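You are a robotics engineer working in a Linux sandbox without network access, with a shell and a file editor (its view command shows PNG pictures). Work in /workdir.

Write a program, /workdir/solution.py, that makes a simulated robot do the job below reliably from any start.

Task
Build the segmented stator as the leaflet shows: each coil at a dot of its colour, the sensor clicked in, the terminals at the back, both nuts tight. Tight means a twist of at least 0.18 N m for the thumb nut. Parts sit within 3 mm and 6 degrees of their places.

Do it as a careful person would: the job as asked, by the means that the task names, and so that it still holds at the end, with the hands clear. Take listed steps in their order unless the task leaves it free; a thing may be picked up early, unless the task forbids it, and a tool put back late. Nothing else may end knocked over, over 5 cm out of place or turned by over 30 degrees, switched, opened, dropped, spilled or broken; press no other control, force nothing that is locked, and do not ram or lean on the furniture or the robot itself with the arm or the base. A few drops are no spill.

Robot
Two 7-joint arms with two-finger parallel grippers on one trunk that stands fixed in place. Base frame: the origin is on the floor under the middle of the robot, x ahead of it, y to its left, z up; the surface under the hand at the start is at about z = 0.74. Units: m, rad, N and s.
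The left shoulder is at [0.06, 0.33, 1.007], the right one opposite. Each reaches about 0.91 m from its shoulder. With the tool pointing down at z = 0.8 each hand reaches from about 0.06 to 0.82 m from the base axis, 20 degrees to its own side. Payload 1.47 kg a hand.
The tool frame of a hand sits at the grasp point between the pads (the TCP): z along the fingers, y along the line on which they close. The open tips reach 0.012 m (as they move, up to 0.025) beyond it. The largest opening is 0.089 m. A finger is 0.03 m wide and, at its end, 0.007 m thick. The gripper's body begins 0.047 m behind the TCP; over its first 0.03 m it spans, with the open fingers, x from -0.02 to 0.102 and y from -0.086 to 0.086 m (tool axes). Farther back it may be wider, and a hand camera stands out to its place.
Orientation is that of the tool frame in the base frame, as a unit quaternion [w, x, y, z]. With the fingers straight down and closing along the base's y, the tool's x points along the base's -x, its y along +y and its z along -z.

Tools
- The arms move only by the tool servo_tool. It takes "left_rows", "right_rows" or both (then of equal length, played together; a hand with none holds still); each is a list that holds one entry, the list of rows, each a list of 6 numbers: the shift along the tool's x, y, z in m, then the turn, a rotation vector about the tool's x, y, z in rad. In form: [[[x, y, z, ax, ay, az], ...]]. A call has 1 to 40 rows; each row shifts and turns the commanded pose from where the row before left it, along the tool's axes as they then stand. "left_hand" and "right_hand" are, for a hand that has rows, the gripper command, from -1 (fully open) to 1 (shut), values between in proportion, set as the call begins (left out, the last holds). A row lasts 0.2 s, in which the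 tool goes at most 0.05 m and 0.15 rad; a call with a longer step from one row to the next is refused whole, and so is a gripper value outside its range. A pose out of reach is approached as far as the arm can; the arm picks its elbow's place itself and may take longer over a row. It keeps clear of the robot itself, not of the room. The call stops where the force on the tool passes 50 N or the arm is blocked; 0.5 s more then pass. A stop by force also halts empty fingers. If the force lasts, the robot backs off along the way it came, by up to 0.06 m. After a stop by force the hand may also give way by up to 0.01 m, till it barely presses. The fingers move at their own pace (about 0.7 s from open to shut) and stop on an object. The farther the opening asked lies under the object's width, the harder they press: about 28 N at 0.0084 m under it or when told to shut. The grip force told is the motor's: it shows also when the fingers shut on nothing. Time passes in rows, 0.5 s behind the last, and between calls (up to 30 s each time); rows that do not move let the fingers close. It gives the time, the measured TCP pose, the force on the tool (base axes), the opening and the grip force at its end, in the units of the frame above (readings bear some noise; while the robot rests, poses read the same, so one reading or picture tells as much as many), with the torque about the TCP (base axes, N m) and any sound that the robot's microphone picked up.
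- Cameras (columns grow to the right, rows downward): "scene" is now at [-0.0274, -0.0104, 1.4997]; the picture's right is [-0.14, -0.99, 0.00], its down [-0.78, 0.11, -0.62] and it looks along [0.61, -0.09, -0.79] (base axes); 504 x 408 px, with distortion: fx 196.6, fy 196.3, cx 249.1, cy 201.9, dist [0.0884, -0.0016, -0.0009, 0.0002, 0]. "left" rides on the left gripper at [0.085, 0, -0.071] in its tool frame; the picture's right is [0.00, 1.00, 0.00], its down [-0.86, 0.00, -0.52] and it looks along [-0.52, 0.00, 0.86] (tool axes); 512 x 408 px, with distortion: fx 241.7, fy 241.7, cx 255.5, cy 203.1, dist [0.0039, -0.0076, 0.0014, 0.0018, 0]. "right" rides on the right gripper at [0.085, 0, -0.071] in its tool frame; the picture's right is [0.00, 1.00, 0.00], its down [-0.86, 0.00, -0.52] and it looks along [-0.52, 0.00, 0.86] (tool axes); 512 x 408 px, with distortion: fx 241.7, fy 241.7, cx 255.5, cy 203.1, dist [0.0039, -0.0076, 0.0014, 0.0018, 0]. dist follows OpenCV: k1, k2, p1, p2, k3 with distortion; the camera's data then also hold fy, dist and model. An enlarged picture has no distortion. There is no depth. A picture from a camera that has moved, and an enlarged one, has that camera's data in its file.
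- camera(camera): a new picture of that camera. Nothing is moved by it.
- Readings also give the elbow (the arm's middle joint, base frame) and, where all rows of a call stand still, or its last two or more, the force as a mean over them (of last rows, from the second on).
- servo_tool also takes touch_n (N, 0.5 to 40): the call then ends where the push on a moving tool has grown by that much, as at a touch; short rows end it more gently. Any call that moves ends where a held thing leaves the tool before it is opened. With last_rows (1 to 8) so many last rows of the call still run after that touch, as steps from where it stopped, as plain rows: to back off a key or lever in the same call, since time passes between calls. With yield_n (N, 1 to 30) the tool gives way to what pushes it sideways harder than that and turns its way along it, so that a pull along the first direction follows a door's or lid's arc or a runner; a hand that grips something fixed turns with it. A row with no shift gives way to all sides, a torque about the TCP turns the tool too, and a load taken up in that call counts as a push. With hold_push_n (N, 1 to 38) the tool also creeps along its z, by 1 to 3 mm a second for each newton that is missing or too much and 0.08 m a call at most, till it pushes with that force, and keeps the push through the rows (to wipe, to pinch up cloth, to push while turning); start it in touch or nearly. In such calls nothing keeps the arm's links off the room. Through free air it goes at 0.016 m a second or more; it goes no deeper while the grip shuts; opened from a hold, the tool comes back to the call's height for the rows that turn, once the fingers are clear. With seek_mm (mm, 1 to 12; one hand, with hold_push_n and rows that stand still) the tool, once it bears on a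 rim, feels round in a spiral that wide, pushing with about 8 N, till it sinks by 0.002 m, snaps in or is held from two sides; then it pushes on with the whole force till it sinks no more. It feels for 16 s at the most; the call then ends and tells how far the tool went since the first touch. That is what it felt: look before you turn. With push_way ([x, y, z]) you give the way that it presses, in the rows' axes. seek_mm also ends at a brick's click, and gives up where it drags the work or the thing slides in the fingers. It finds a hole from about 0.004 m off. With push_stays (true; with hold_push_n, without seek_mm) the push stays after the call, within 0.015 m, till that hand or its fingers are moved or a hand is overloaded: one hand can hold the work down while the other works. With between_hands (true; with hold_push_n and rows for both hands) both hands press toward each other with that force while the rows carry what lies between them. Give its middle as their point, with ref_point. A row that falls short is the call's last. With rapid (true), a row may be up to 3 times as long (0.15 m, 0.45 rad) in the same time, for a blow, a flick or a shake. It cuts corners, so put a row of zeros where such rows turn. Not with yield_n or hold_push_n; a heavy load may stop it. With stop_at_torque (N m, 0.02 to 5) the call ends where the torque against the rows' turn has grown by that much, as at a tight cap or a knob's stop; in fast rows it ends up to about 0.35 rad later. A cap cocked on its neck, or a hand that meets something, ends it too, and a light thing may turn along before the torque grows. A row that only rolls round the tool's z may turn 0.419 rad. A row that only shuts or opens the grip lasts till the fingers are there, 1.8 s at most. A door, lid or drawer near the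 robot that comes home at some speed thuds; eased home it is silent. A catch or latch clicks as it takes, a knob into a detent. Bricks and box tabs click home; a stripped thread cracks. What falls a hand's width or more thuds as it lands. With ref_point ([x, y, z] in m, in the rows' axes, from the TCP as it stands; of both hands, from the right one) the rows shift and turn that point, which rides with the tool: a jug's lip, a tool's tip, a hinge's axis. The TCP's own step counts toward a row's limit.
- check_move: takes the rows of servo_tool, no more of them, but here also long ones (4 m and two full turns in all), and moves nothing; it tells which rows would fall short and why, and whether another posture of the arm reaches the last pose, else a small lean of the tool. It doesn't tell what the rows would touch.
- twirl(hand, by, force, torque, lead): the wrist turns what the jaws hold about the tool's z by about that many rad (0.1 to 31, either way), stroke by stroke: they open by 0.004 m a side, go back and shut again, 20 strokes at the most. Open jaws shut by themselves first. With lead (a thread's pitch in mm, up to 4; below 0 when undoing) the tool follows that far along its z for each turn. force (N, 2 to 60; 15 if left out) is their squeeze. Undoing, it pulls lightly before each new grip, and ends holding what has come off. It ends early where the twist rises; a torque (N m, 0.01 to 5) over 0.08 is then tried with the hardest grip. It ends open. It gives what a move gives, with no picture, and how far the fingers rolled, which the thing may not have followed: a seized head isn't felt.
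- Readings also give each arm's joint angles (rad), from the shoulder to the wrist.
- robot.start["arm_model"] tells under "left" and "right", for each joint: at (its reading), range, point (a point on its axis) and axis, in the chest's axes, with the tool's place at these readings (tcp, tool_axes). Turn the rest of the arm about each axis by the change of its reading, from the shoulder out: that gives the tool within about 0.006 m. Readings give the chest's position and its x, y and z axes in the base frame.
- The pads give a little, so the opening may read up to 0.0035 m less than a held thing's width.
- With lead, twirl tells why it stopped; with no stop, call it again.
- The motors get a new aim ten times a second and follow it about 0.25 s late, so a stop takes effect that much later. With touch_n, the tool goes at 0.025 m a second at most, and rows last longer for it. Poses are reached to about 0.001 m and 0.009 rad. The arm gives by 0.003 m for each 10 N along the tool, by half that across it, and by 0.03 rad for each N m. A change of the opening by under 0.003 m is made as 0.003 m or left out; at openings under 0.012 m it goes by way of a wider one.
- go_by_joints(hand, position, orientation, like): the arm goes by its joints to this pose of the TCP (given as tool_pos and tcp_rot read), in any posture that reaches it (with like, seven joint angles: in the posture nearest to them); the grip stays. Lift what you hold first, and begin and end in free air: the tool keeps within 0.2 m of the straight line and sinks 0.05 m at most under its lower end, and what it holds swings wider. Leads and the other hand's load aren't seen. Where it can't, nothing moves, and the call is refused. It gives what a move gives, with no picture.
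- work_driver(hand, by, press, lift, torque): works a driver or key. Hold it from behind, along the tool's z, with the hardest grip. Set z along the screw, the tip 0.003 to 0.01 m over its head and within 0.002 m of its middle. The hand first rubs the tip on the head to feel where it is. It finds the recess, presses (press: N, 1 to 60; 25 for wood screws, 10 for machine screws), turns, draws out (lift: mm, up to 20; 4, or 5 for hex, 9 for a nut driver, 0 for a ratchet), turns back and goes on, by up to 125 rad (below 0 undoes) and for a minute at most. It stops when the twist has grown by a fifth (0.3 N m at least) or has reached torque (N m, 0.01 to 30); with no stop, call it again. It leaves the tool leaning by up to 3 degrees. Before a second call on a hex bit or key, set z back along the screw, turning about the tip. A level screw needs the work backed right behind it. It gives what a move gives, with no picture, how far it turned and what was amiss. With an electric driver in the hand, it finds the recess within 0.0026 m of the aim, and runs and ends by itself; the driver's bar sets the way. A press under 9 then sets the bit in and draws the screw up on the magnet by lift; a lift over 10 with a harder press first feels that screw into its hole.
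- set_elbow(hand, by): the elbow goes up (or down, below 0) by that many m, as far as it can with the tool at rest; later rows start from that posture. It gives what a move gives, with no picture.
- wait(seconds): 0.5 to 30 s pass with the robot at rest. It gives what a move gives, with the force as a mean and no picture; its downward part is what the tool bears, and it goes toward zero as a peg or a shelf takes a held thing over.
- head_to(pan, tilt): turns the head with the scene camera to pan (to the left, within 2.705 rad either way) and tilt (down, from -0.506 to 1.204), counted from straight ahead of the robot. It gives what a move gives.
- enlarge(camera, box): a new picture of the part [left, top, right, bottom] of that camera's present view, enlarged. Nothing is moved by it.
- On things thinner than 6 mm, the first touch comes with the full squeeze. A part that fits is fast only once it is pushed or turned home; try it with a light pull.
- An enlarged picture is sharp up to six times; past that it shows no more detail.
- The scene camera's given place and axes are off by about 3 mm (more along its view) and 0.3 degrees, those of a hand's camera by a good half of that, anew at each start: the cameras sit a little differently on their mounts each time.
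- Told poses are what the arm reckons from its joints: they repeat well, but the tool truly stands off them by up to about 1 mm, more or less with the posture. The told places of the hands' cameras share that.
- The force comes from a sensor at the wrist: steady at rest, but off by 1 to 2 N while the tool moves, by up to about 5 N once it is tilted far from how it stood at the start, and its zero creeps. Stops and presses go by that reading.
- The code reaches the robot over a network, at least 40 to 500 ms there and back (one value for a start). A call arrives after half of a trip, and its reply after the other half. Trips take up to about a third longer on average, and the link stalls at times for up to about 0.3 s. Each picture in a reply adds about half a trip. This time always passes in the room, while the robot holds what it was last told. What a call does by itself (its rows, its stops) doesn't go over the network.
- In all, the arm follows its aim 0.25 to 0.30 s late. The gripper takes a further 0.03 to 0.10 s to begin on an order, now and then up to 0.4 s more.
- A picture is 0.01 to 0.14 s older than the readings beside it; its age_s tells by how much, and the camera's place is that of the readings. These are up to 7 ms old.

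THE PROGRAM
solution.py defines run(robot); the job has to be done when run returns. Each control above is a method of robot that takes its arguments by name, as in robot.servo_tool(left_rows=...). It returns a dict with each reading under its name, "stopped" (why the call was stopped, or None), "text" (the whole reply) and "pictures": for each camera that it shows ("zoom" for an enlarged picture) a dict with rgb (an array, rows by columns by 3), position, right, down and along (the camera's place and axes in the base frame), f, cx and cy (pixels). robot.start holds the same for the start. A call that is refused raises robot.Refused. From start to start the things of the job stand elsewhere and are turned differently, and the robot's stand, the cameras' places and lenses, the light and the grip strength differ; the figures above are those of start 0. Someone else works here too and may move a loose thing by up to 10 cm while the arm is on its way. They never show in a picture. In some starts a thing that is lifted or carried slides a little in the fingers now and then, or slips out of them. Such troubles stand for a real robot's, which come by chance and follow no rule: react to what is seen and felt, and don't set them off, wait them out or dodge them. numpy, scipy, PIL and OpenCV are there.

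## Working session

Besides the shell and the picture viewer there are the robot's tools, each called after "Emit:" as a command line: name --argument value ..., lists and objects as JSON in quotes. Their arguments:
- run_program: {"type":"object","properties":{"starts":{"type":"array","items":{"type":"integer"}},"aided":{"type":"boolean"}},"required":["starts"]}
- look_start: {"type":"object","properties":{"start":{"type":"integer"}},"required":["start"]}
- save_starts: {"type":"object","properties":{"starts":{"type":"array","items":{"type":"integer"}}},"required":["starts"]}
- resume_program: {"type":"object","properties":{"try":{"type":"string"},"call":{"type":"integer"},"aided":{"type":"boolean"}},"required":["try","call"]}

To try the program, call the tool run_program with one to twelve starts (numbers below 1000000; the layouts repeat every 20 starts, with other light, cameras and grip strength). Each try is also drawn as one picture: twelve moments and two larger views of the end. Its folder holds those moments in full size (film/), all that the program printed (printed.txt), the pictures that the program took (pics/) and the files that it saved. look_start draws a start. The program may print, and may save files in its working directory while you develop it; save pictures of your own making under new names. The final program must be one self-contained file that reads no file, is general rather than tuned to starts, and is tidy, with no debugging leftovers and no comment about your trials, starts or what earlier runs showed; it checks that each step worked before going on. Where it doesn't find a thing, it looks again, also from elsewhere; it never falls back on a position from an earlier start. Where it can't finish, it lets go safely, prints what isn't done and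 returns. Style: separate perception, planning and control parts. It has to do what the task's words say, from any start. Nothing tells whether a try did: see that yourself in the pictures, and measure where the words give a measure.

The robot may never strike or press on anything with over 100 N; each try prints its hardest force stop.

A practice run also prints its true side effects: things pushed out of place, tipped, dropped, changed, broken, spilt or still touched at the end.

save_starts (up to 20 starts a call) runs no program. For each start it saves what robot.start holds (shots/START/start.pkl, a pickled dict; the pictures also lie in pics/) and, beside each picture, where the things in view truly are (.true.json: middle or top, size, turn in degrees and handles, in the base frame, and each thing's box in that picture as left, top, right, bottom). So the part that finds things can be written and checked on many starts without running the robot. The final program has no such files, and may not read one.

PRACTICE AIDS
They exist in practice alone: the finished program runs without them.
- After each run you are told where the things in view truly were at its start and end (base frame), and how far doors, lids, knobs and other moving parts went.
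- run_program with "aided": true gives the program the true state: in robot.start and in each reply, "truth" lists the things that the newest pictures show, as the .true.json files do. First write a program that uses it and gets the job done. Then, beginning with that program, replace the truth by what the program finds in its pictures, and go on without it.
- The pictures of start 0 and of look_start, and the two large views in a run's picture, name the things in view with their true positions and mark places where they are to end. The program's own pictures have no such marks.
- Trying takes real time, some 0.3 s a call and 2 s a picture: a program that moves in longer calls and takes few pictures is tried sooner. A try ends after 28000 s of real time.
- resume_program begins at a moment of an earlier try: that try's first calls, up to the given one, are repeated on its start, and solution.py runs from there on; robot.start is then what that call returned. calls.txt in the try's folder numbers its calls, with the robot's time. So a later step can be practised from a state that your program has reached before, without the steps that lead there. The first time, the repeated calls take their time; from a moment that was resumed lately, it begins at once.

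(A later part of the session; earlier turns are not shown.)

Emit:
run_program --starts '[300,303,304,305,307,310,312,314]'

```text
start 300: the program ran to its end; ended at 1280 s after 527 calls; force stops 0; side effects: none; picture: runs/026_start300/film.png
truly, at the start (base frame, m): red coil segment middle [0.438, 0.334, 0.77], turned 0.0 degrees; red coil segment middle [0.437, 0.276, 0.77], turned 3.0 degrees; yellow coil segment middle [0.494, 0.334, 0.77], turned -3.0 degrees; yellow coil segment middle [0.493, 0.276, 0.77], turned 0.0 degrees; blue coil segment middle [0.55, 0.333, 0.77], turned -6.0 degrees; blue coil segment middle [0.549, 0.275, 0.77], turned -3.0 degrees; red coil segment middle [0.437, 0.218, 0.77], turned 6.0 degrees; red coil segment middle [0.437, 0.16, 0.77], turned 9.0 degrees; yellow coil segment middle [0.493, 0.218, 0.77], turned 3.0 degrees; yellow coil segment middle [0.493, 0.16, 0.77], turned 6.0 degrees; blue coil segment middle [0.549, 0.217, 0.77], turned 0.0 degrees; blue coil segment middle [0.548, 0.159, 0.77], turned 3.0 degrees; black bus ring middle [0.514, -0.222, 0.756], turned -85.0 degrees; red bus ring middle [0.494, -0.413, 0.768], turned -129.0 degrees; yellow bus ring middle [0.682, -0.207, 0.768], turned -85.0 degrees; blue bus ring middle [0.726, -0.485, 0.762], turned 95.0 degrees
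truly, at the end (base frame, m): red coil segment middle [0.674, -0.038, 0.778], turned -45.0 degrees; red coil segment middle [0.656, -0.049, 0.778], turned -74.0 degrees; yellow coil segment middle [0.684, -0.02, 0.778], turned -15.0 degrees; yellow coil segment middle [0.606, -0.02, 0.778], turned -165.0 degrees; blue coil segment middle [0.634, -0.048, 0.778], turned -105.0 degrees; blue coil segment middle [0.617, -0.038, 0.778], turned -136.0 degrees; red coil segment middle [0.617, 0.019, 0.778], turned 135.0 degrees; red coil segment middle [0.634, 0.029, 0.778], turned 105.0 degrees; yellow coil segment middle [0.606, 0.001, 0.778], turned 166.0 degrees; yellow coil segment middle [0.684, 0.0, 0.778], turned 15.0 degrees; blue coil segment middle [0.655, 0.029, 0.778], turned 75.0 degrees; blue coil segment middle [0.674, 0.018, 0.778], turned 45.0 degrees; black bus ring middle [0.645, -0.009, 0.806], turned -90.0 degrees; red bus ring middle [0.65, -0.01, 0.823], turned -90.0 degrees; yellow bus ring middle [0.654, -0.01, 0.828], turned -90.0 degrees; blue bus ring middle [0.65, -0.011, 0.833], turned -90.0 degrees
The stator is built.

start 303: the program ran to its end; ended at 1094 s after 476 calls; force stops 0; side effects: none; picture: runs/026_start303/film.png
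truly, at the start (base frame, m): red coil segment middle [0.333, 0.261, 0.77], turned 1.0 degrees; red coil segment middle [0.334, 0.203, 0.77], turned 4.0 degrees; yellow coil segment middle [0.389, 0.262, 0.77], turned -2.0 degrees; yellow coil segment middle [0.39, 0.204, 0.77], turned 1.0 degrees; blue coil segment middle [0.445, 0.263, 0.77], turned -5.0 degrees; blue coil segment middle [0.446, 0.205, 0.77], turned -2.0 degrees; red coil segment middle [0.334, 0.145, 0.77], turned 7.0 degrees; red coil segment middle [0.335, 0.087, 0.77], turned 10.0 degrees; yellow coil segment middle [0.39, 0.146, 0.77], turned 4.0 degrees; yellow coil segment middle [0.391, 0.088, 0.77], turned 7.0 degrees; blue coil segment middle [0.446, 0.147, 0.77], turned 1.0 degrees; blue coil segment middle [0.447, 0.089, 0.77], turned 4.0 degrees; black bus ring middle [0.463, -0.286, 0.756], turned -93.0 degrees; red bus ring middle [0.448, -0.493, 0.768], turned -45.0 degrees; yellow bus ring middle [0.613, -0.168, 0.764], turned -14.0 degrees; blue bus ring middle [0.685, -0.469, 0.766], turned 164.0 degrees
truly, at the end (base frame, m): red coil segment middle [0.574, -0.088, 0.778], turned -45.0 degrees; red coil segment middle [0.556, -0.098, 0.778], turned -75.0 degrees; yellow coil segment middle [0.584, -0.07, 0.778], turned -15.0 degrees; yellow coil segment middle [0.507, -0.07, 0.778], turned -165.0 degrees; blue coil segment middle [0.535, -0.098, 0.778], turned -105.0 degrees; blue coil segment middle [0.517, -0.088, 0.778], turned -135.0 degrees; red coil segment middle [0.516, -0.032, 0.778], turned 136.0 degrees; red coil segment middle [0.534, -0.022, 0.778], turned 106.0 degrees; yellow coil segment middle [0.506, -0.05, 0.778], turned 165.0 degrees; yellow coil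 segment middle [0.584, -0.05, 0.778], turned 15.0 degrees; blue coil segment middle [0.556, -0.022, 0.778], turned 75.0 degrees; blue coil segment middle [0.573, -0.032, 0.778], turned 44.0 degrees; black bus ring middle [0.545, -0.059, 0.806], turned 90.0 degrees; red bus ring middle [0.55, -0.061, 0.823], turned -90.0 degrees; yellow bus ring middle [0.553, -0.061, 0.828], turned -90.0 degrees; blue bus ring middle [0.549, -0.061, 0.833], turned -90.0 degrees
The stator is built.

start 304: the program ran to its end; ended at 1351 s after 557 calls; force stops 0; side effects: none; picture: runs/026_start304/film.png
truly, at the start (base frame, m): red coil segment middle [0.403, 0.376, 0.77], turned 5.0 degrees; red coil segment middle [0.407, 0.318, 0.77], turned 8.0 degrees; yellow coil segment middle [0.458, 0.381, 0.77], turned 2.0 degrees; yellow coil segment middle [0.463, 0.323, 0.77], turned 5.0 degrees; blue coil segment middle [0.514, 0.386, 0.77], turned -1.0 degrees; blue coil segment middle [0.519, 0.328, 0.77], turned 2.0 degrees; red coil segment middle [0.412, 0.261, 0.77], turned 11.0 degrees; red coil segment middle [0.417, 0.203, 0.77], turned 14.0 degrees; yellow coil segment middle [0.468, 0.265, 0.77], turned 8.0 degrees; yellow coil segment middle [0.473, 0.207, 0.77], turned 11.0 degrees; blue coil segment middle [0.524, 0.27, 0.77], turned 5.0 degrees; blue coil segment middle [0.529, 0.212, 0.77], turned 8.0 degrees; black bus ring middle [0.424, -0.233, 0.756], turned -88.0 degrees; red bus ring middle [0.402, -0.488, 0.763], turned 136.0 degrees; yellow bus ring middle [0.623, -0.145, 0.768], turned -131.0 degrees; blue bus ring middle [0.642, -0.35, 0.763], turned -95.0 degrees
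truly, at the end (base frame, m): red coil segment middle [0.623, -0.038, 0.778], turned -45.0 degrees; red coil segment middle [0.606, -0.049, 0.778], turned -74.0 degrees; yellow coil segment middle [0.634, -0.02, 0.778], turned -15.0 degrees; yellow coil segment middle [0.557, -0.02, 0.778], turned -165.0 degrees; blue coil segment middle [0.585, -0.049, 0.778], turned -105.0 degrees; blue coil segment middle [0.567, -0.038, 0.778], turned -136.0 degrees; red coil segment middle [0.567, 0.019, 0.778], turned 135.0 degrees; red coil segment middle [0.585, 0.028, 0.778], turned 105.0 degrees; yellow coil segment middle [0.556, 0.001, 0.778], turned 165.0 degrees; yellow coil segment middle [0.634, 0.001, 0.778], turned 15.0 degrees; blue coil segment middle [0.605, 0.028, 0.778], turned 75.0 degrees; blue coil segment middle [0.624, 0.019, 0.778], turned 45.0 degrees; black bus ring middle [0.596, -0.01, 0.806], turned -90.0 degrees; red bus ring middle [0.601, -0.01, 0.823], turned -90.0 degrees; yellow bus ring middle [0.604, -0.009, 0.828], turned -90.0 degrees; blue bus ring middle [0.6, -0.01, 0.833], turned -90.0 degrees
Trying again: the red coil has left the fingers.
Trying again: the fingers met something 20 mm over their place at the sensor.
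The stator is built.

start 305: the program ran to its end; ended at 1209 s after 550 calls; force stops 0; side effects: none; picture: runs/026_start305/film.png
truly, at the start (base frame, m): red coil segment middle [0.337, 0.303, 0.77], turned 6.0 degrees; red coil segment middle [0.343, 0.246, 0.77], turned 9.0 degrees; yellow coil segment middle [0.392, 0.309, 0.77], turned 3.0 degrees; yellow coil segment middle [0.399, 0.252, 0.77], turned 6.0 degrees; blue coil segment middle [0.448, 0.315, 0.77], turned 0.0 degrees; blue coil segment middle [0.454, 0.258, 0.77], turned 3.0 degrees; red coil segment middle [0.349, 0.188, 0.77], turned 12.0 degrees; red coil segment middle [0.356, 0.13, 0.77], turned 15.0 degrees; yellow coil segment middle [0.405, 0.194, 0.77], turned 9.0 degrees; yellow coil segment middle [0.411, 0.136, 0.77], turned 12.0 degrees; blue coil segment middle [0.461, 0.2, 0.77], turned 6.0 degrees; blue coil segment middle [0.467, 0.142, 0.77], turned 9.0 degrees; black bus ring middle [0.424, -0.315, 0.756], turned -86.0 degrees; red bus ring middle [0.47, -0.553, 0.764], turned 1.0 degrees; yellow bus ring middle [0.619, -0.265, 0.765], turned 99.0 degrees; blue bus ring middle [0.678, -0.546, 0.763], turned 22.0 degrees
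truly, at the end (base frame, m): red coil segment middle [0.573, -0.088, 0.778], turned -47.0 degrees; red coil segment middle [0.556, -0.098, 0.778], turned -75.0 degrees; yellow coil segment middle [0.584, -0.07, 0.778], turned -15.0 degrees; yellow coil segment middle [0.507, -0.07, 0.778], turned -165.0 degrees; blue coil segment middle [0.535, -0.098, 0.778], turned -105.0 degrees; blue coil segment middle [0.517, -0.089, 0.778], turned -135.0 degrees; red coil segment middle [0.517, -0.032, 0.778], turned 135.0 degrees; red coil segment middle [0.535, -0.021, 0.778], turned 105.0 degrees; yellow coil segment middle [0.507, -0.049, 0.778], turned 165.0 degrees; yellow coil segment middle [0.584, -0.05, 0.778], turned 15.0 degrees; blue coil segment middle [0.556, -0.022, 0.778], turned 75.0 degrees; blue coil segment middle [0.574, -0.032, 0.778], turned 45.0 degrees; black bus ring middle [0.544, -0.06, 0.806], turned -90.0 degrees; red bus ring middle [0.55, -0.06, 0.823], turned -90.0 degrees; yellow bus ring middle [0.555, -0.06, 0.828], turned -90.0 degrees; blue bus ring middle [0.551, -0.06, 0.833], turned -90.0 degrees
Trying again: the fingers met something 6 mm over their place at the yellow ring.
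Trying again: the yellow ring has left the fingers.
Trying again: the thumb nut has left the fingers.
Trying again: no hand has room to take the thumb nut.
Trying again: no hand has room to take the thumb nut.
Trying again: no hand has room to take the thumb nut.
Stopped: the thumb nut could not be fitted (no hand has room to take the thumb nut).
Not done: right thumb nut, tightening the right nut, tightening the left nut, checking the right nut.

start 307: the program ran to its end; ended at 1512 s after 601 calls; force stops 0; side effects: none; picture: runs/026_start307/film.png
truly, at the start (base frame, m): red coil segment middle [0.293, 0.345, 0.77], turned 5.0 degrees; red coil segment middle [0.298, 0.287, 0.77], turned 8.0 degrees; yellow coil segment middle [0.348, 0.35, 0.77], turned 2.0 degrees; yellow coil segment middle [0.353, 0.292, 0.77], turned 5.0 degrees; blue coil segment middle [0.404, 0.355, 0.77], turned -1.0 degrees; blue coil segment middle [0.409, 0.297, 0.77], turned 2.0 degrees; red coil segment middle [0.303, 0.23, 0.77], turned 11.0 degrees; red coil segment middle [0.308, 0.172, 0.77], turned 14.0 degrees; yellow coil segment middle [0.359, 0.235, 0.77], turned 8.0 degrees; yellow coil segment middle [0.364, 0.177, 0.77], turned 11.0 degrees; blue coil segment middle [0.414, 0.24, 0.77], turned 5.0 degrees; blue coil segment middle [0.419, 0.182, 0.77], turned 8.0 degrees; black bus ring middle [0.345, -0.21, 0.756], turned -90.0 degrees; red bus ring middle [0.411, -0.479, 0.763], turned 84.0 degrees; yellow bus ring middle [0.52, -0.138, 0.768], turned 81.0 degrees; blue bus ring middle [0.622, -0.326, 0.757], turned 110.0 degrees
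truly, at the end (base frame, m): red coil segment middle [0.523, -0.038, 0.778], turned -43.0 degrees; red coil segment middle [0.506, -0.048, 0.778], turned -75.0 degrees; yellow coil segment middle [0.533, -0.02, 0.778], turned -15.0 degrees; yellow coil segment middle [0.457, -0.02, 0.778], turned -165.0 degrees; blue coil segment middle [0.485, -0.049, 0.778], turned -104.0 degrees; blue coil segment middle [0.467, -0.038, 0.778], turned -135.0 degrees; red coil segment middle [0.467, 0.019, 0.778], turned 135.0 degrees; red coil segment middle [0.485, 0.028, 0.778], turned 105.0 degrees; yellow coil segment middle [0.456, 0.0, 0.778], turned 165.0 degrees; yellow coil segment middle [0.534, 0.0, 0.778], turned 15.0 degrees; blue coil segment middle [0.506, 0.028, 0.778], turned 75.0 degrees; blue coil segment middle [0.524, 0.018, 0.778], turned 44.0 degrees; black bus ring middle [0.495, -0.009, 0.806], turned -90.0 degrees; red bus ring middle [0.5, -0.009, 0.823], turned -90.0 degrees; yellow bus ring middle [0.504, -0.009, 0.828], turned -90.0 degrees; blue bus ring middle [0.5, -0.009, 0.833], turned -90.0 degrees
Trying again: the red coil has left the fingers.
Trying again: the red coil has left the fingers.
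Trying again: the sensor can't be put in place as it is held.
Trying again: the left hand did not get to [ 0.323 -0.193  0.895].
Trying again: the left hand did not get to [ 0.331 -0.246  0.895].
Trying again: the yellow ring has left the fingers.
Trying again: the grey ring has left the fingers.
The stator is built.

start 310: the program ran to its end; ended at 1361 s after 648 calls; force stops 0; side effects: none; picture: runs/026_start310/film.png
truly, at the start (base frame, m): red coil segment middle [0.469, 0.217, 0.77], turned -6.0 degrees; red coil segment middle [0.463, 0.16, 0.77], turned -3.0 degrees; yellow coil segment middle [0.524, 0.211, 0.77], turned -9.0 degrees; yellow coil segment middle [0.518, 0.154, 0.77], turned -6.0 degrees; blue coil segment middle [0.58, 0.206, 0.77], turned -12.0 degrees; blue coil segment middle [0.574, 0.148, 0.77], turned -9.0 degrees; red coil segment middle [0.457, 0.102, 0.77], turned 0.0 degrees; red coil segment middle [0.451, 0.044, 0.77], turned 3.0 degrees; yellow coil segment middle [0.512, 0.096, 0.77], turned -3.0 degrees; yellow coil segment middle [0.506, 0.038, 0.77], turned 0.0 degrees; blue coil segment middle [0.568, 0.09, 0.77], turned -6.0 degrees; blue coil segment middle [0.562, 0.033, 0.77], turned -3.0 degrees; black bus ring middle [0.49, -0.413, 0.756], turned -79.0 degrees; red bus ring middle [0.517, -0.639, 0.767], turned 12.0 degrees; yellow bus ring middle [0.727, -0.337, 0.764], turned 134.0 degrees; blue bus ring middle [0.735, -0.592, 0.764], turned 50.0 degrees
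truly, at the end (base frame, m): red coil segment middle [0.673, -0.188, 0.778], turned -45.0 degrees; red coil segment middle [0.656, -0.199, 0.778], turned -74.0 degrees; yellow coil segment middle [0.684, -0.17, 0.778], turned -16.0 degrees; yellow coil segment middle [0.606, -0.17, 0.778], turned -166.0 degrees; blue coil segment middle [0.635, -0.198, 0.778], turned -106.0 degrees; blue coil segment middle [0.617, -0.189, 0.778], turned -136.0 degrees; red coil segment middle [0.617, -0.132, 0.778], turned 135.0 degrees; red coil segment middle [0.634, -0.121, 0.778], turned 106.0 degrees; yellow coil segment middle [0.607, -0.15, 0.778], turned 165.0 degrees; yellow coil segment middle [0.684, -0.149, 0.778], turned 16.0 degrees; blue coil segment middle [0.656, -0.121, 0.778], turned 75.0 degrees; blue coil segment middle [0.673, -0.132, 0.778], turned 45.0 degrees; black bus ring middle [0.645, -0.159, 0.807], turned -90.0 degrees; red bus ring middle [0.65, -0.159, 0.824], turned -90.0 degrees; yellow bus ring middle [0.654, -0.159, 0.829], turned -90.0 degrees; blue bus ring middle [0.651, -0.16, 0.834], turned -90.0 degrees
Trying again: the red ring has left the fingers.
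Trying again: the fingers met something 8 mm over their place at the blue ring.
Trying again: the fingers met something 7 mm over their place at the blue ring.
Trying again: the blue ring has left the fingers.
Trying again: the fingers met something 4 mm over their place at the grey ring.
Trying again: the grey ring is no longer where it was seen.
Trying again: the thumb nut has left the fingers.
Trying again: no hand has room to take the thumb nut.
Trying again: no hand has room to take the thumb nut.
Trying again: no hand has room to take the thumb nut.
Stopped: the thumb nut could not be fitted (the thumb nut has left the fingers, no hand has room to take the thumb nut).
Not done: right thumb nut, tightening the right nut, tightening the left nut, checking the right nut.

start 312: the program ran to its end; ended at 1260 s after 511 calls; force stops 0; side effects: none; picture: runs/026_start312/film.png
truly, at the start (base frame, m): red coil segment middle [0.354, 0.166, 0.77], turned 0.0 degrees; red coil segment middle [0.354, 0.108, 0.77], turned 3.0 degrees; yellow coil segment middle [0.41, 0.166, 0.77], turned -3.0 degrees; yellow coil segment middle [0.41, 0.108, 0.77], turned 0.0 degrees; blue coil segment middle [0.466, 0.166, 0.77], turned -6.0 degrees; blue coil segment middle [0.466, 0.108, 0.77], turned -3.0 degrees; red coil segment middle [0.353, 0.05, 0.77], turned 6.0 degrees; red coil segment middle [0.353, -0.008, 0.77], turned 9.0 degrees; yellow coil segment middle [0.409, 0.05, 0.77], turned 3.0 degrees; yellow coil segment middle [0.409, -0.008, 0.77], turned 6.0 degrees; blue coil segment middle [0.465, 0.05, 0.77], turned 0.0 degrees; blue coil segment middle [0.465, -0.008, 0.77], turned 3.0 degrees; black bus ring middle [0.414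, -0.42, 0.756], turned -102.0 degrees; red bus ring middle [0.335, -0.653, 0.764], turned -73.0 degrees; yellow bus ring middle [0.632, -0.417, 0.764], turned 175.0 degrees; blue bus ring middle [0.572, -0.63, 0.768], turned -148.0 degrees
truly, at the end (base frame, m): red coil segment middle [0.574, -0.238, 0.778], turned -46.0 degrees; red coil segment middle [0.556, -0.249, 0.778], turned -74.0 degrees; yellow coil segment middle [0.584, -0.22, 0.778], turned -15.0 degrees; yellow coil segment middle [0.506, -0.22, 0.778], turned -166.0 degrees; blue coil segment middle [0.535, -0.249, 0.778], turned -105.0 degrees; blue coil segment middle [0.516, -0.238, 0.778], turned -135.0 degrees; red coil segment middle [0.517, -0.181, 0.778], turned 134.0 degrees; red coil segment middle [0.535, -0.172, 0.778], turned 105.0 degrees; yellow coil segment middle [0.506, -0.199, 0.778], turned 165.0 degrees; yellow coil segment middle [0.583, -0.199, 0.778], turned 15.0 degrees; blue coil segment middle [0.555, -0.172, 0.778], turned 74.0 degrees; blue coil segment middle [0.574, -0.182, 0.778], turned 46.0 degrees; black bus ring middle [0.545, -0.209, 0.806], turned 90.0 degrees; red bus ring middle [0.55, -0.21, 0.823], turned -90.0 degrees; yellow bus ring middle [0.554, -0.21, 0.828], turned -91.0 degrees; blue bus ring middle [0.55, -0.21, 0.833], turned -90.0 degrees
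The stator is built.

start 314: the program ran to its end; ended at 1450 s after 593 calls; force stops 0; side effects: none; picture: runs/026_start314/film.png
truly, at the start (base frame, m): red coil segment middle [0.296, 0.152, 0.77], turned 5.0 degrees; red coil segment middle [0.301, 0.094, 0.77], turned 8.0 degrees; yellow coil segment middle [0.352, 0.156, 0.77], turned 2.0 degrees; yellow coil segment middle [0.357, 0.098, 0.77], turned 5.0 degrees; blue coil segment middle [0.408, 0.161, 0.77], turned -1.0 degrees; blue coil segment middle [0.413, 0.103, 0.77], turned 2.0 degrees; red coil segment middle [0.306, 0.036, 0.77], turned 11.0 degrees; red coil segment middle [0.311, -0.022, 0.77], turned 14.0 degrees; yellow coil segment middle [0.362, 0.041, 0.77], turned 8.0 degrees; yellow coil segment middle [0.366, -0.017, 0.77], turned 11.0 degrees; blue coil segment middle [0.417, 0.045, 0.77], turned 5.0 degrees; blue coil segment middle [0.422, -0.013, 0.77], turned 8.0 degrees; black bus ring middle [0.368, -0.444, 0.756], turned -92.0 degrees; red bus ring middle [0.332, -0.681, 0.765], turned -79.0 degrees; yellow bus ring middle [0.573, -0.382, 0.763], turned 37.0 degrees; blue bus ring middle [0.518, -0.669, 0.768], turned -109.0 degrees
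truly, at the end (base frame, m): red coil segment middle [0.524, -0.238, 0.778], turned -45.0 degrees; red coil segment middle [0.506, -0.249, 0.778], turned -74.0 degrees; yellow coil segment middle [0.534, -0.22, 0.778], turned -15.0 degrees; yellow coil segment middle [0.456, -0.22, 0.778], turned -165.0 degrees; blue coil segment middle [0.485, -0.248, 0.778], turned -105.0 degrees; blue coil segment middle [0.467, -0.238, 0.778], turned -135.0 degrees; red coil segment middle [0.467, -0.182, 0.778], turned 135.0 degrees; red coil segment middle [0.484, -0.171, 0.778], turned 105.0 degrees; yellow coil segment middle [0.456, -0.199, 0.778], turned 164.0 degrees; yellow coil segment middle [0.534, -0.199, 0.778], turned 16.0 degrees; blue coil segment middle [0.506, -0.171, 0.778], turned 75.0 degrees; blue coil segment middle [0.524, -0.181, 0.778], turned 47.0 degrees; black bus ring middle [0.494, -0.21, 0.806], turned 90.0 degrees; red bus ring middle [0.499, -0.21, 0.823], turned -90.0 degrees; yellow bus ring middle [0.504, -0.209, 0.828], turned -90.0 degrees; blue bus ring middle [0.501, -0.209, 0.833], turned -90.0 degrees
Trying again: the yellow coil has left the fingers.
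Trying again: the thumb nut has left the fingers.
Trying again: the thumb nut can't be put in place as it is held.
The stator is built.
```

```bash
cd /workdir && python sm.py 026 | head -150; wc -l src/*.py
```

```text
== 026_start300 [1273 c525 v104] nut 5
   red_coil_in_slot_11 puts 2
   yellow_coil_in_slot_12 puts 2
   nuts: 55.87 1.00 | 53.77 1.00 | 52.97 1.00 | 56.24 1.00 | 54.15 1.00 | 53.51 0.91 | 52.88 0.99 | 53.24 0.99 | 52.70 1.00
   heard: ['snap']
== 026_start303 [1090 c474 v95] nut 52
   yellow_ring puts 5
   nuts: 55.99 1.00 | 53.69 1.00 | 55.80 0.93 | 53.61 0.91 | 52.59 1.00 | 53.28 0.98 | 52.89 1.00
   heard: ['snap']
== 026_start304 [1345 c555 v116] nut 5
   [186 c93 v30] red_coil_in_slot_5 TROUBLE the red coil has left the fingers
   [220 c111 v38] red_coil_in_slot_5 found red coil <[416.6, 260.6, 769.9] y9.6 t0.1> 0.8422 [0.4227, 0.2624, 0.7942]
   [641 c340 v73] sensor TROUBLE the fingers met something 20 mm over their place at the sensor
   sensor puts 2
   left_thumb_nut puts 3
   right_thumb_nut puts 6
   nuts: 56.07 1.00 | 53.59 1.00 | 55.86 0.99 | 53.36 0.99 | 52.50 0.96 | 53.02 1.00 | 52.55 1.00
   heard: ['snap']
== 026_start305 [1176 c549 v130] TROUB
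   [332 c192 v43] yellow_coil_in_slot_7 held 0.8759 [-1.56, -0.16, 1.63, 0.4, 5.28, 0.08, 24.0]
   sensor puts 2
   [612 c356 v68] red_ring held 0.91 [0.71, 0.36, 3.24, -1.3, -0.76, 0.14, 19.8]
   [635 c368 v71] yellow_ring TROUBLE the fingers met something 6 mm over their place at the yellow ring
   [651 c378 v73] yellow_ring TROUBLE the yellow ring has left the fingers
   [666 c388 v77] yellow_ring found yellow ring <[626.5, -265.6, 754.1] y-172.7 t8.1> 0.92
   [768 c456 v91] left_thumb_nut TROUBLE the thumb nut has left the fingers
   [791 c474 v99] left_thumb_nut found thumb nut <[334.1, 13.0, 744.3] y56.1 t178.8> 0.90 [0.3351, 0.0133, 0.7473]
   [997 c494 v104] right_thumb_nut TROUBLE no hand has room to take the thumb nut
   [1056 c511 v112] right_thumb_nut found thumb nut <[334.4, 12.8, 744.4] y26.0 t178.4> 0.8953 [0.3321, 0.011, 0.7473]
   [1056 c511 v112] right_thumb_nut TROUBLE no hand has room to take the thumb nut
   [1112 c527 v120] right_thumb_nut found thumb nut <[334.0, 12.6, 744.5] y-144.8 t1.2> 0.90 [0.3324, 0.0108, 0.7473]
   [1122 c532 v122] right_thumb_nut TROUBLE no hand has room to take the thumb nut
   [1176 c549 v130] right_thumb_nut found thumb nut <[334.2, 13.0, 744.8] y24.5 t178.3> 0.8917 [0.3324, 0.0106, 0.7473]
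   [1176 c549 v130] right_thumb_nut TROUBLE no hand has room to take the thumb nut
   nuts: 56.13 1.00 | 53.60 1.00
   heard: ['snap']
== 026_start307 [1506 c599 v132] nut 5
   [139 c68 v24] red_coil_in_slot_4 TROUBLE the red coil has left the fingers
   [172 c86 v32] red_coil_in_slot_4 found red coil <[298.7, 172.1, 770.4] y14.4 t0.1> 0.8174 [0.3055, 0.1748, 0.792]
   [258 c117 v37] red_coil_in_slot_5 TROUBLE the red coil has left the fingers
   [292 c135 v45] red_coil_in_slot_5 found red coil <[296.9, 222.6, 770.3] y13.7 t0.1> 0.8340 [0.3026, 0.2262, 0.792]
   [738 c371 v81] sensor TROUBLE the sensor can't be put in place as it is held
   sensor puts 3
   [819 c407 v85] black_ring TROUBLE the left hand did not get to [ 0.323 -0.193  0.895]
   [822 c409 v85] black_ring TROUBLE the left hand did not get to [ 0.331 -0.246  0.895]
   [908 c456 v95] yellow_ring TROUBLE the yellow ring has left the fingers
   [924 c466 v99] yellow_ring found yellow ring <[529.3, -141.4, 758.2] y171.9 t0.9> 0.8730
   [1010 c513 v109] grey_ring TROUBLE the grey ring has left the fingers
   [1025 c522 v113] grey_ring found grey ring <[525.5, 15.8, 751.6] y176.8 t8.9> 0.35
   [1025 c522 v113] grey_ring found grey ring <[545.9, 42.2, 805.1] y-178.4 t65.2> 0.54
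   [1067 c528 v115] grey_ring seen grey ring <[545.3, 42.3, 805.2] y-178.0 t66.3> 0.61 [-0.64, 0.14, 0.1]
   left_thumb_nut puts 3
   nuts: 56.15 1.00 | 53.94 1.00 | 53.04 1.00 | 56.10 1.00 | 53.70 0.99 | 53.06 0.99 | 53.20 0.92 | 53.11 1.00 | 52.99 0.98
   heard: ['snap']
== 026_start310 [1329 c647 v152] TROUB
   red_coil_in_slot_4 puts 2
   [198 c107 v31] red_coil_in_slot_10 held 0.69 [-3.39, 0.12, 2.77, 0.26, 4.54, 0.09, 24.0]
   red_coil_in_slot_10 puts 2
   yellow_coil_in_slot_7 puts 3
   blue_coil_in_slot_9 puts 2
   black_ring puts 4
   [656 c378 v70] red_ring TROUBLE the red ring has left the fingers
   [671 c388 v74] red_ring found red ring <[523.4, -617.0, 758.3] y101.1 t0.3> 0.92
   yellow_ring puts 2
   [754 c433 v84] blue_ring TROUBLE the fingers met something 8 mm over their place at the blue ring
   [768 c441 v86] blue_ring TROUBLE the fingers met something 7 mm over their place at the blue ring
   [789 c452 v88] blue_ring TROUBLE the blue ring has left the fingers
   [804 c462 v92] blue_ring found blue ring <[716.1, -611.6, 754.6] y129.7 t10.8> 0.94
   [846 c484 v98] grey_ring seen grey ring <[764.7, 80.9, 759.5] y4.9 t1.7> 0.59 [-0.6, -0.02, 1.94]
   [855 c487 v98] grey_ring TROUBLE the fingers met something 4 mm over their place at the grey ring
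   [887 c501 v101] grey_ring held 0.24 [-8.62, 0.71, -2.65, 0.74, -29.47, 0.45, 18.0]
   [902 c513 v103] grey_ring seen grey ring <[521.6, -616.4, 758.9] y-58.8 t6.0> 0.27 [-1.54, 0.89, -0.57]
   [902 c513 v103] grey_ring TROUBLE the grey ring is no longer where it was seen
   [915 c522 v107] grey_ring found grey ring <[517.3, -616.0, 759.4] y109.8 t0.1> 0.7946
   [948 c545 v111] grey_ring held 0.46 [0.27, 0.12, 0.2, 0.64, 0.84, -0.39, 20.4]
   grey_ring puts 7
   [1132 c581 v120] right_thumb_nut TROUBLE the thumb nut has left the fingers
   [1159 c599 v128] right_thumb_nut found thumb nut <[403.0, -297.8, 745.0] y18.4 t177.8> 0.8180 [0.4058, -0.3001, 0.746]
   [1159 c599 v128] right_thumb_nut TROUBLE no hand has room to take the thumb nut
   [1216 c615 v136] right_thumb_nut found thumb nut <[403.2, -298.0, 745.2] y-143.8 t177.6> 0.8375 [0.403, -0.2978, 0.748]
   [1216 c615 v136] right_thumb_nut TROUBLE no hand has room to take the thumb nut
   [1273 c631 v144] right_thumb_nut found thumb nut <[403.1, -298.0, 744.9] y-141.6 t179.5> 0.8357 [0.4032, -0.296, 0.748]
   [1273 c631 v144] right_thumb_nut TROUBLE no hand has room to take the thumb nut
   [1329 c647 v152] right_thumb_nut found thumb nut <[403.1, -297.9, 745.3] y-17.9 t178.2> 0.8481 [0.4031, -0.298, 0.748]
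   [1329 c647 v152] right_thumb_nut TROUBLE no hand has room to take the thumb nut
   nuts: 55.70 1.00 | 53.95 0.8797 | 52.63 1.00
   heard: ['snap']
== 026_start312 [1255 c509 v100] nut 5
   blue_coil_in_slot_9 puts 3
   [630 c328 v64] sensor held 0.53 [-3.79, 1.06, 1.35, 0.41, 1.83, -0.32, 14.1]
   sensor puts 7
   yellow_ring puts 4
   left_thumb_nut puts 2
   right_thumb_nut puts 3
   nuts: 56.68 1.00 | 54.06 1.00 | 53.35 0.96 | 56.22 0.99 | 53.86 1.00 | 52.82 1.00 | 52.68 0.98 | 52.66 0.99 | 52.94 0.99
   heard: ['snap']
== 026_start314 [1445 c591 v122] nut 5
   [406 c210 v45] yellow_coil_in_slot_12 TROUBLE the yellow coil has left the fingers
   [436 c228 v53] yellow_coil_in_slot_12 found yellow coil <[351.9, 157.2, 770.9] y-9.1 t0.1> 0.8232 [0.3591, 0.1562, 0.7929]
   [693 c358 v74] sensor held 1.00 [3.83, 0.72, 1.56, 0.1, 1.26, -0.0, 13.4]
   sensor puts 3
   black_ring puts 4
   [790 c409 v81] red_ring held 0.93 [-0.51, 0.43, 3.16, -1.44, -0.13, -3.29, 20.5]
   yellow_ring puts 7
   [866 c462 v90] blue_ring held 0.8824 [-1.91, 0.93, 0.43, -0.29, 0.07, 3.05, 20.5]
   [1095 c517 v102] right_thumb_nut TROUBLE the thumb nut has left the fingers
   [1131 c536 v110] right_thumb_nut found thumb nut <[269.0, -315.1, 753.8] y125.0 t44.5> 0.96 [0.2701, -0.3133, 0.753]
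   [1164 c551 v113] right_thumb_nut held 0.8611 [-2.32, 0.89, 0.25, 0.93, 0.42, 0.01, 25.9]
   [1164 c551 v113] right_thumb_nut TROUBLE the thumb nut can't be put in place as it is held
   right_thumb_nut puts 2
   nuts: 56.23 1.00 | 53.53 1.00 | 55.79 0.8872 | 53.28 0.8881 | 52.56 0.8806 | 53.32 0.99 | 52.27 0.98
   heard: ['snap']
   111 src/a_head.py
   353 src/b_shapes.py
   234 src/c_view.py
   451 src/d_find.py
    98 src/e_kin.py
   315 src/f_plan.py
   146 src/g_ctrl.py
   562 src/h_job.py
  2270 total
```

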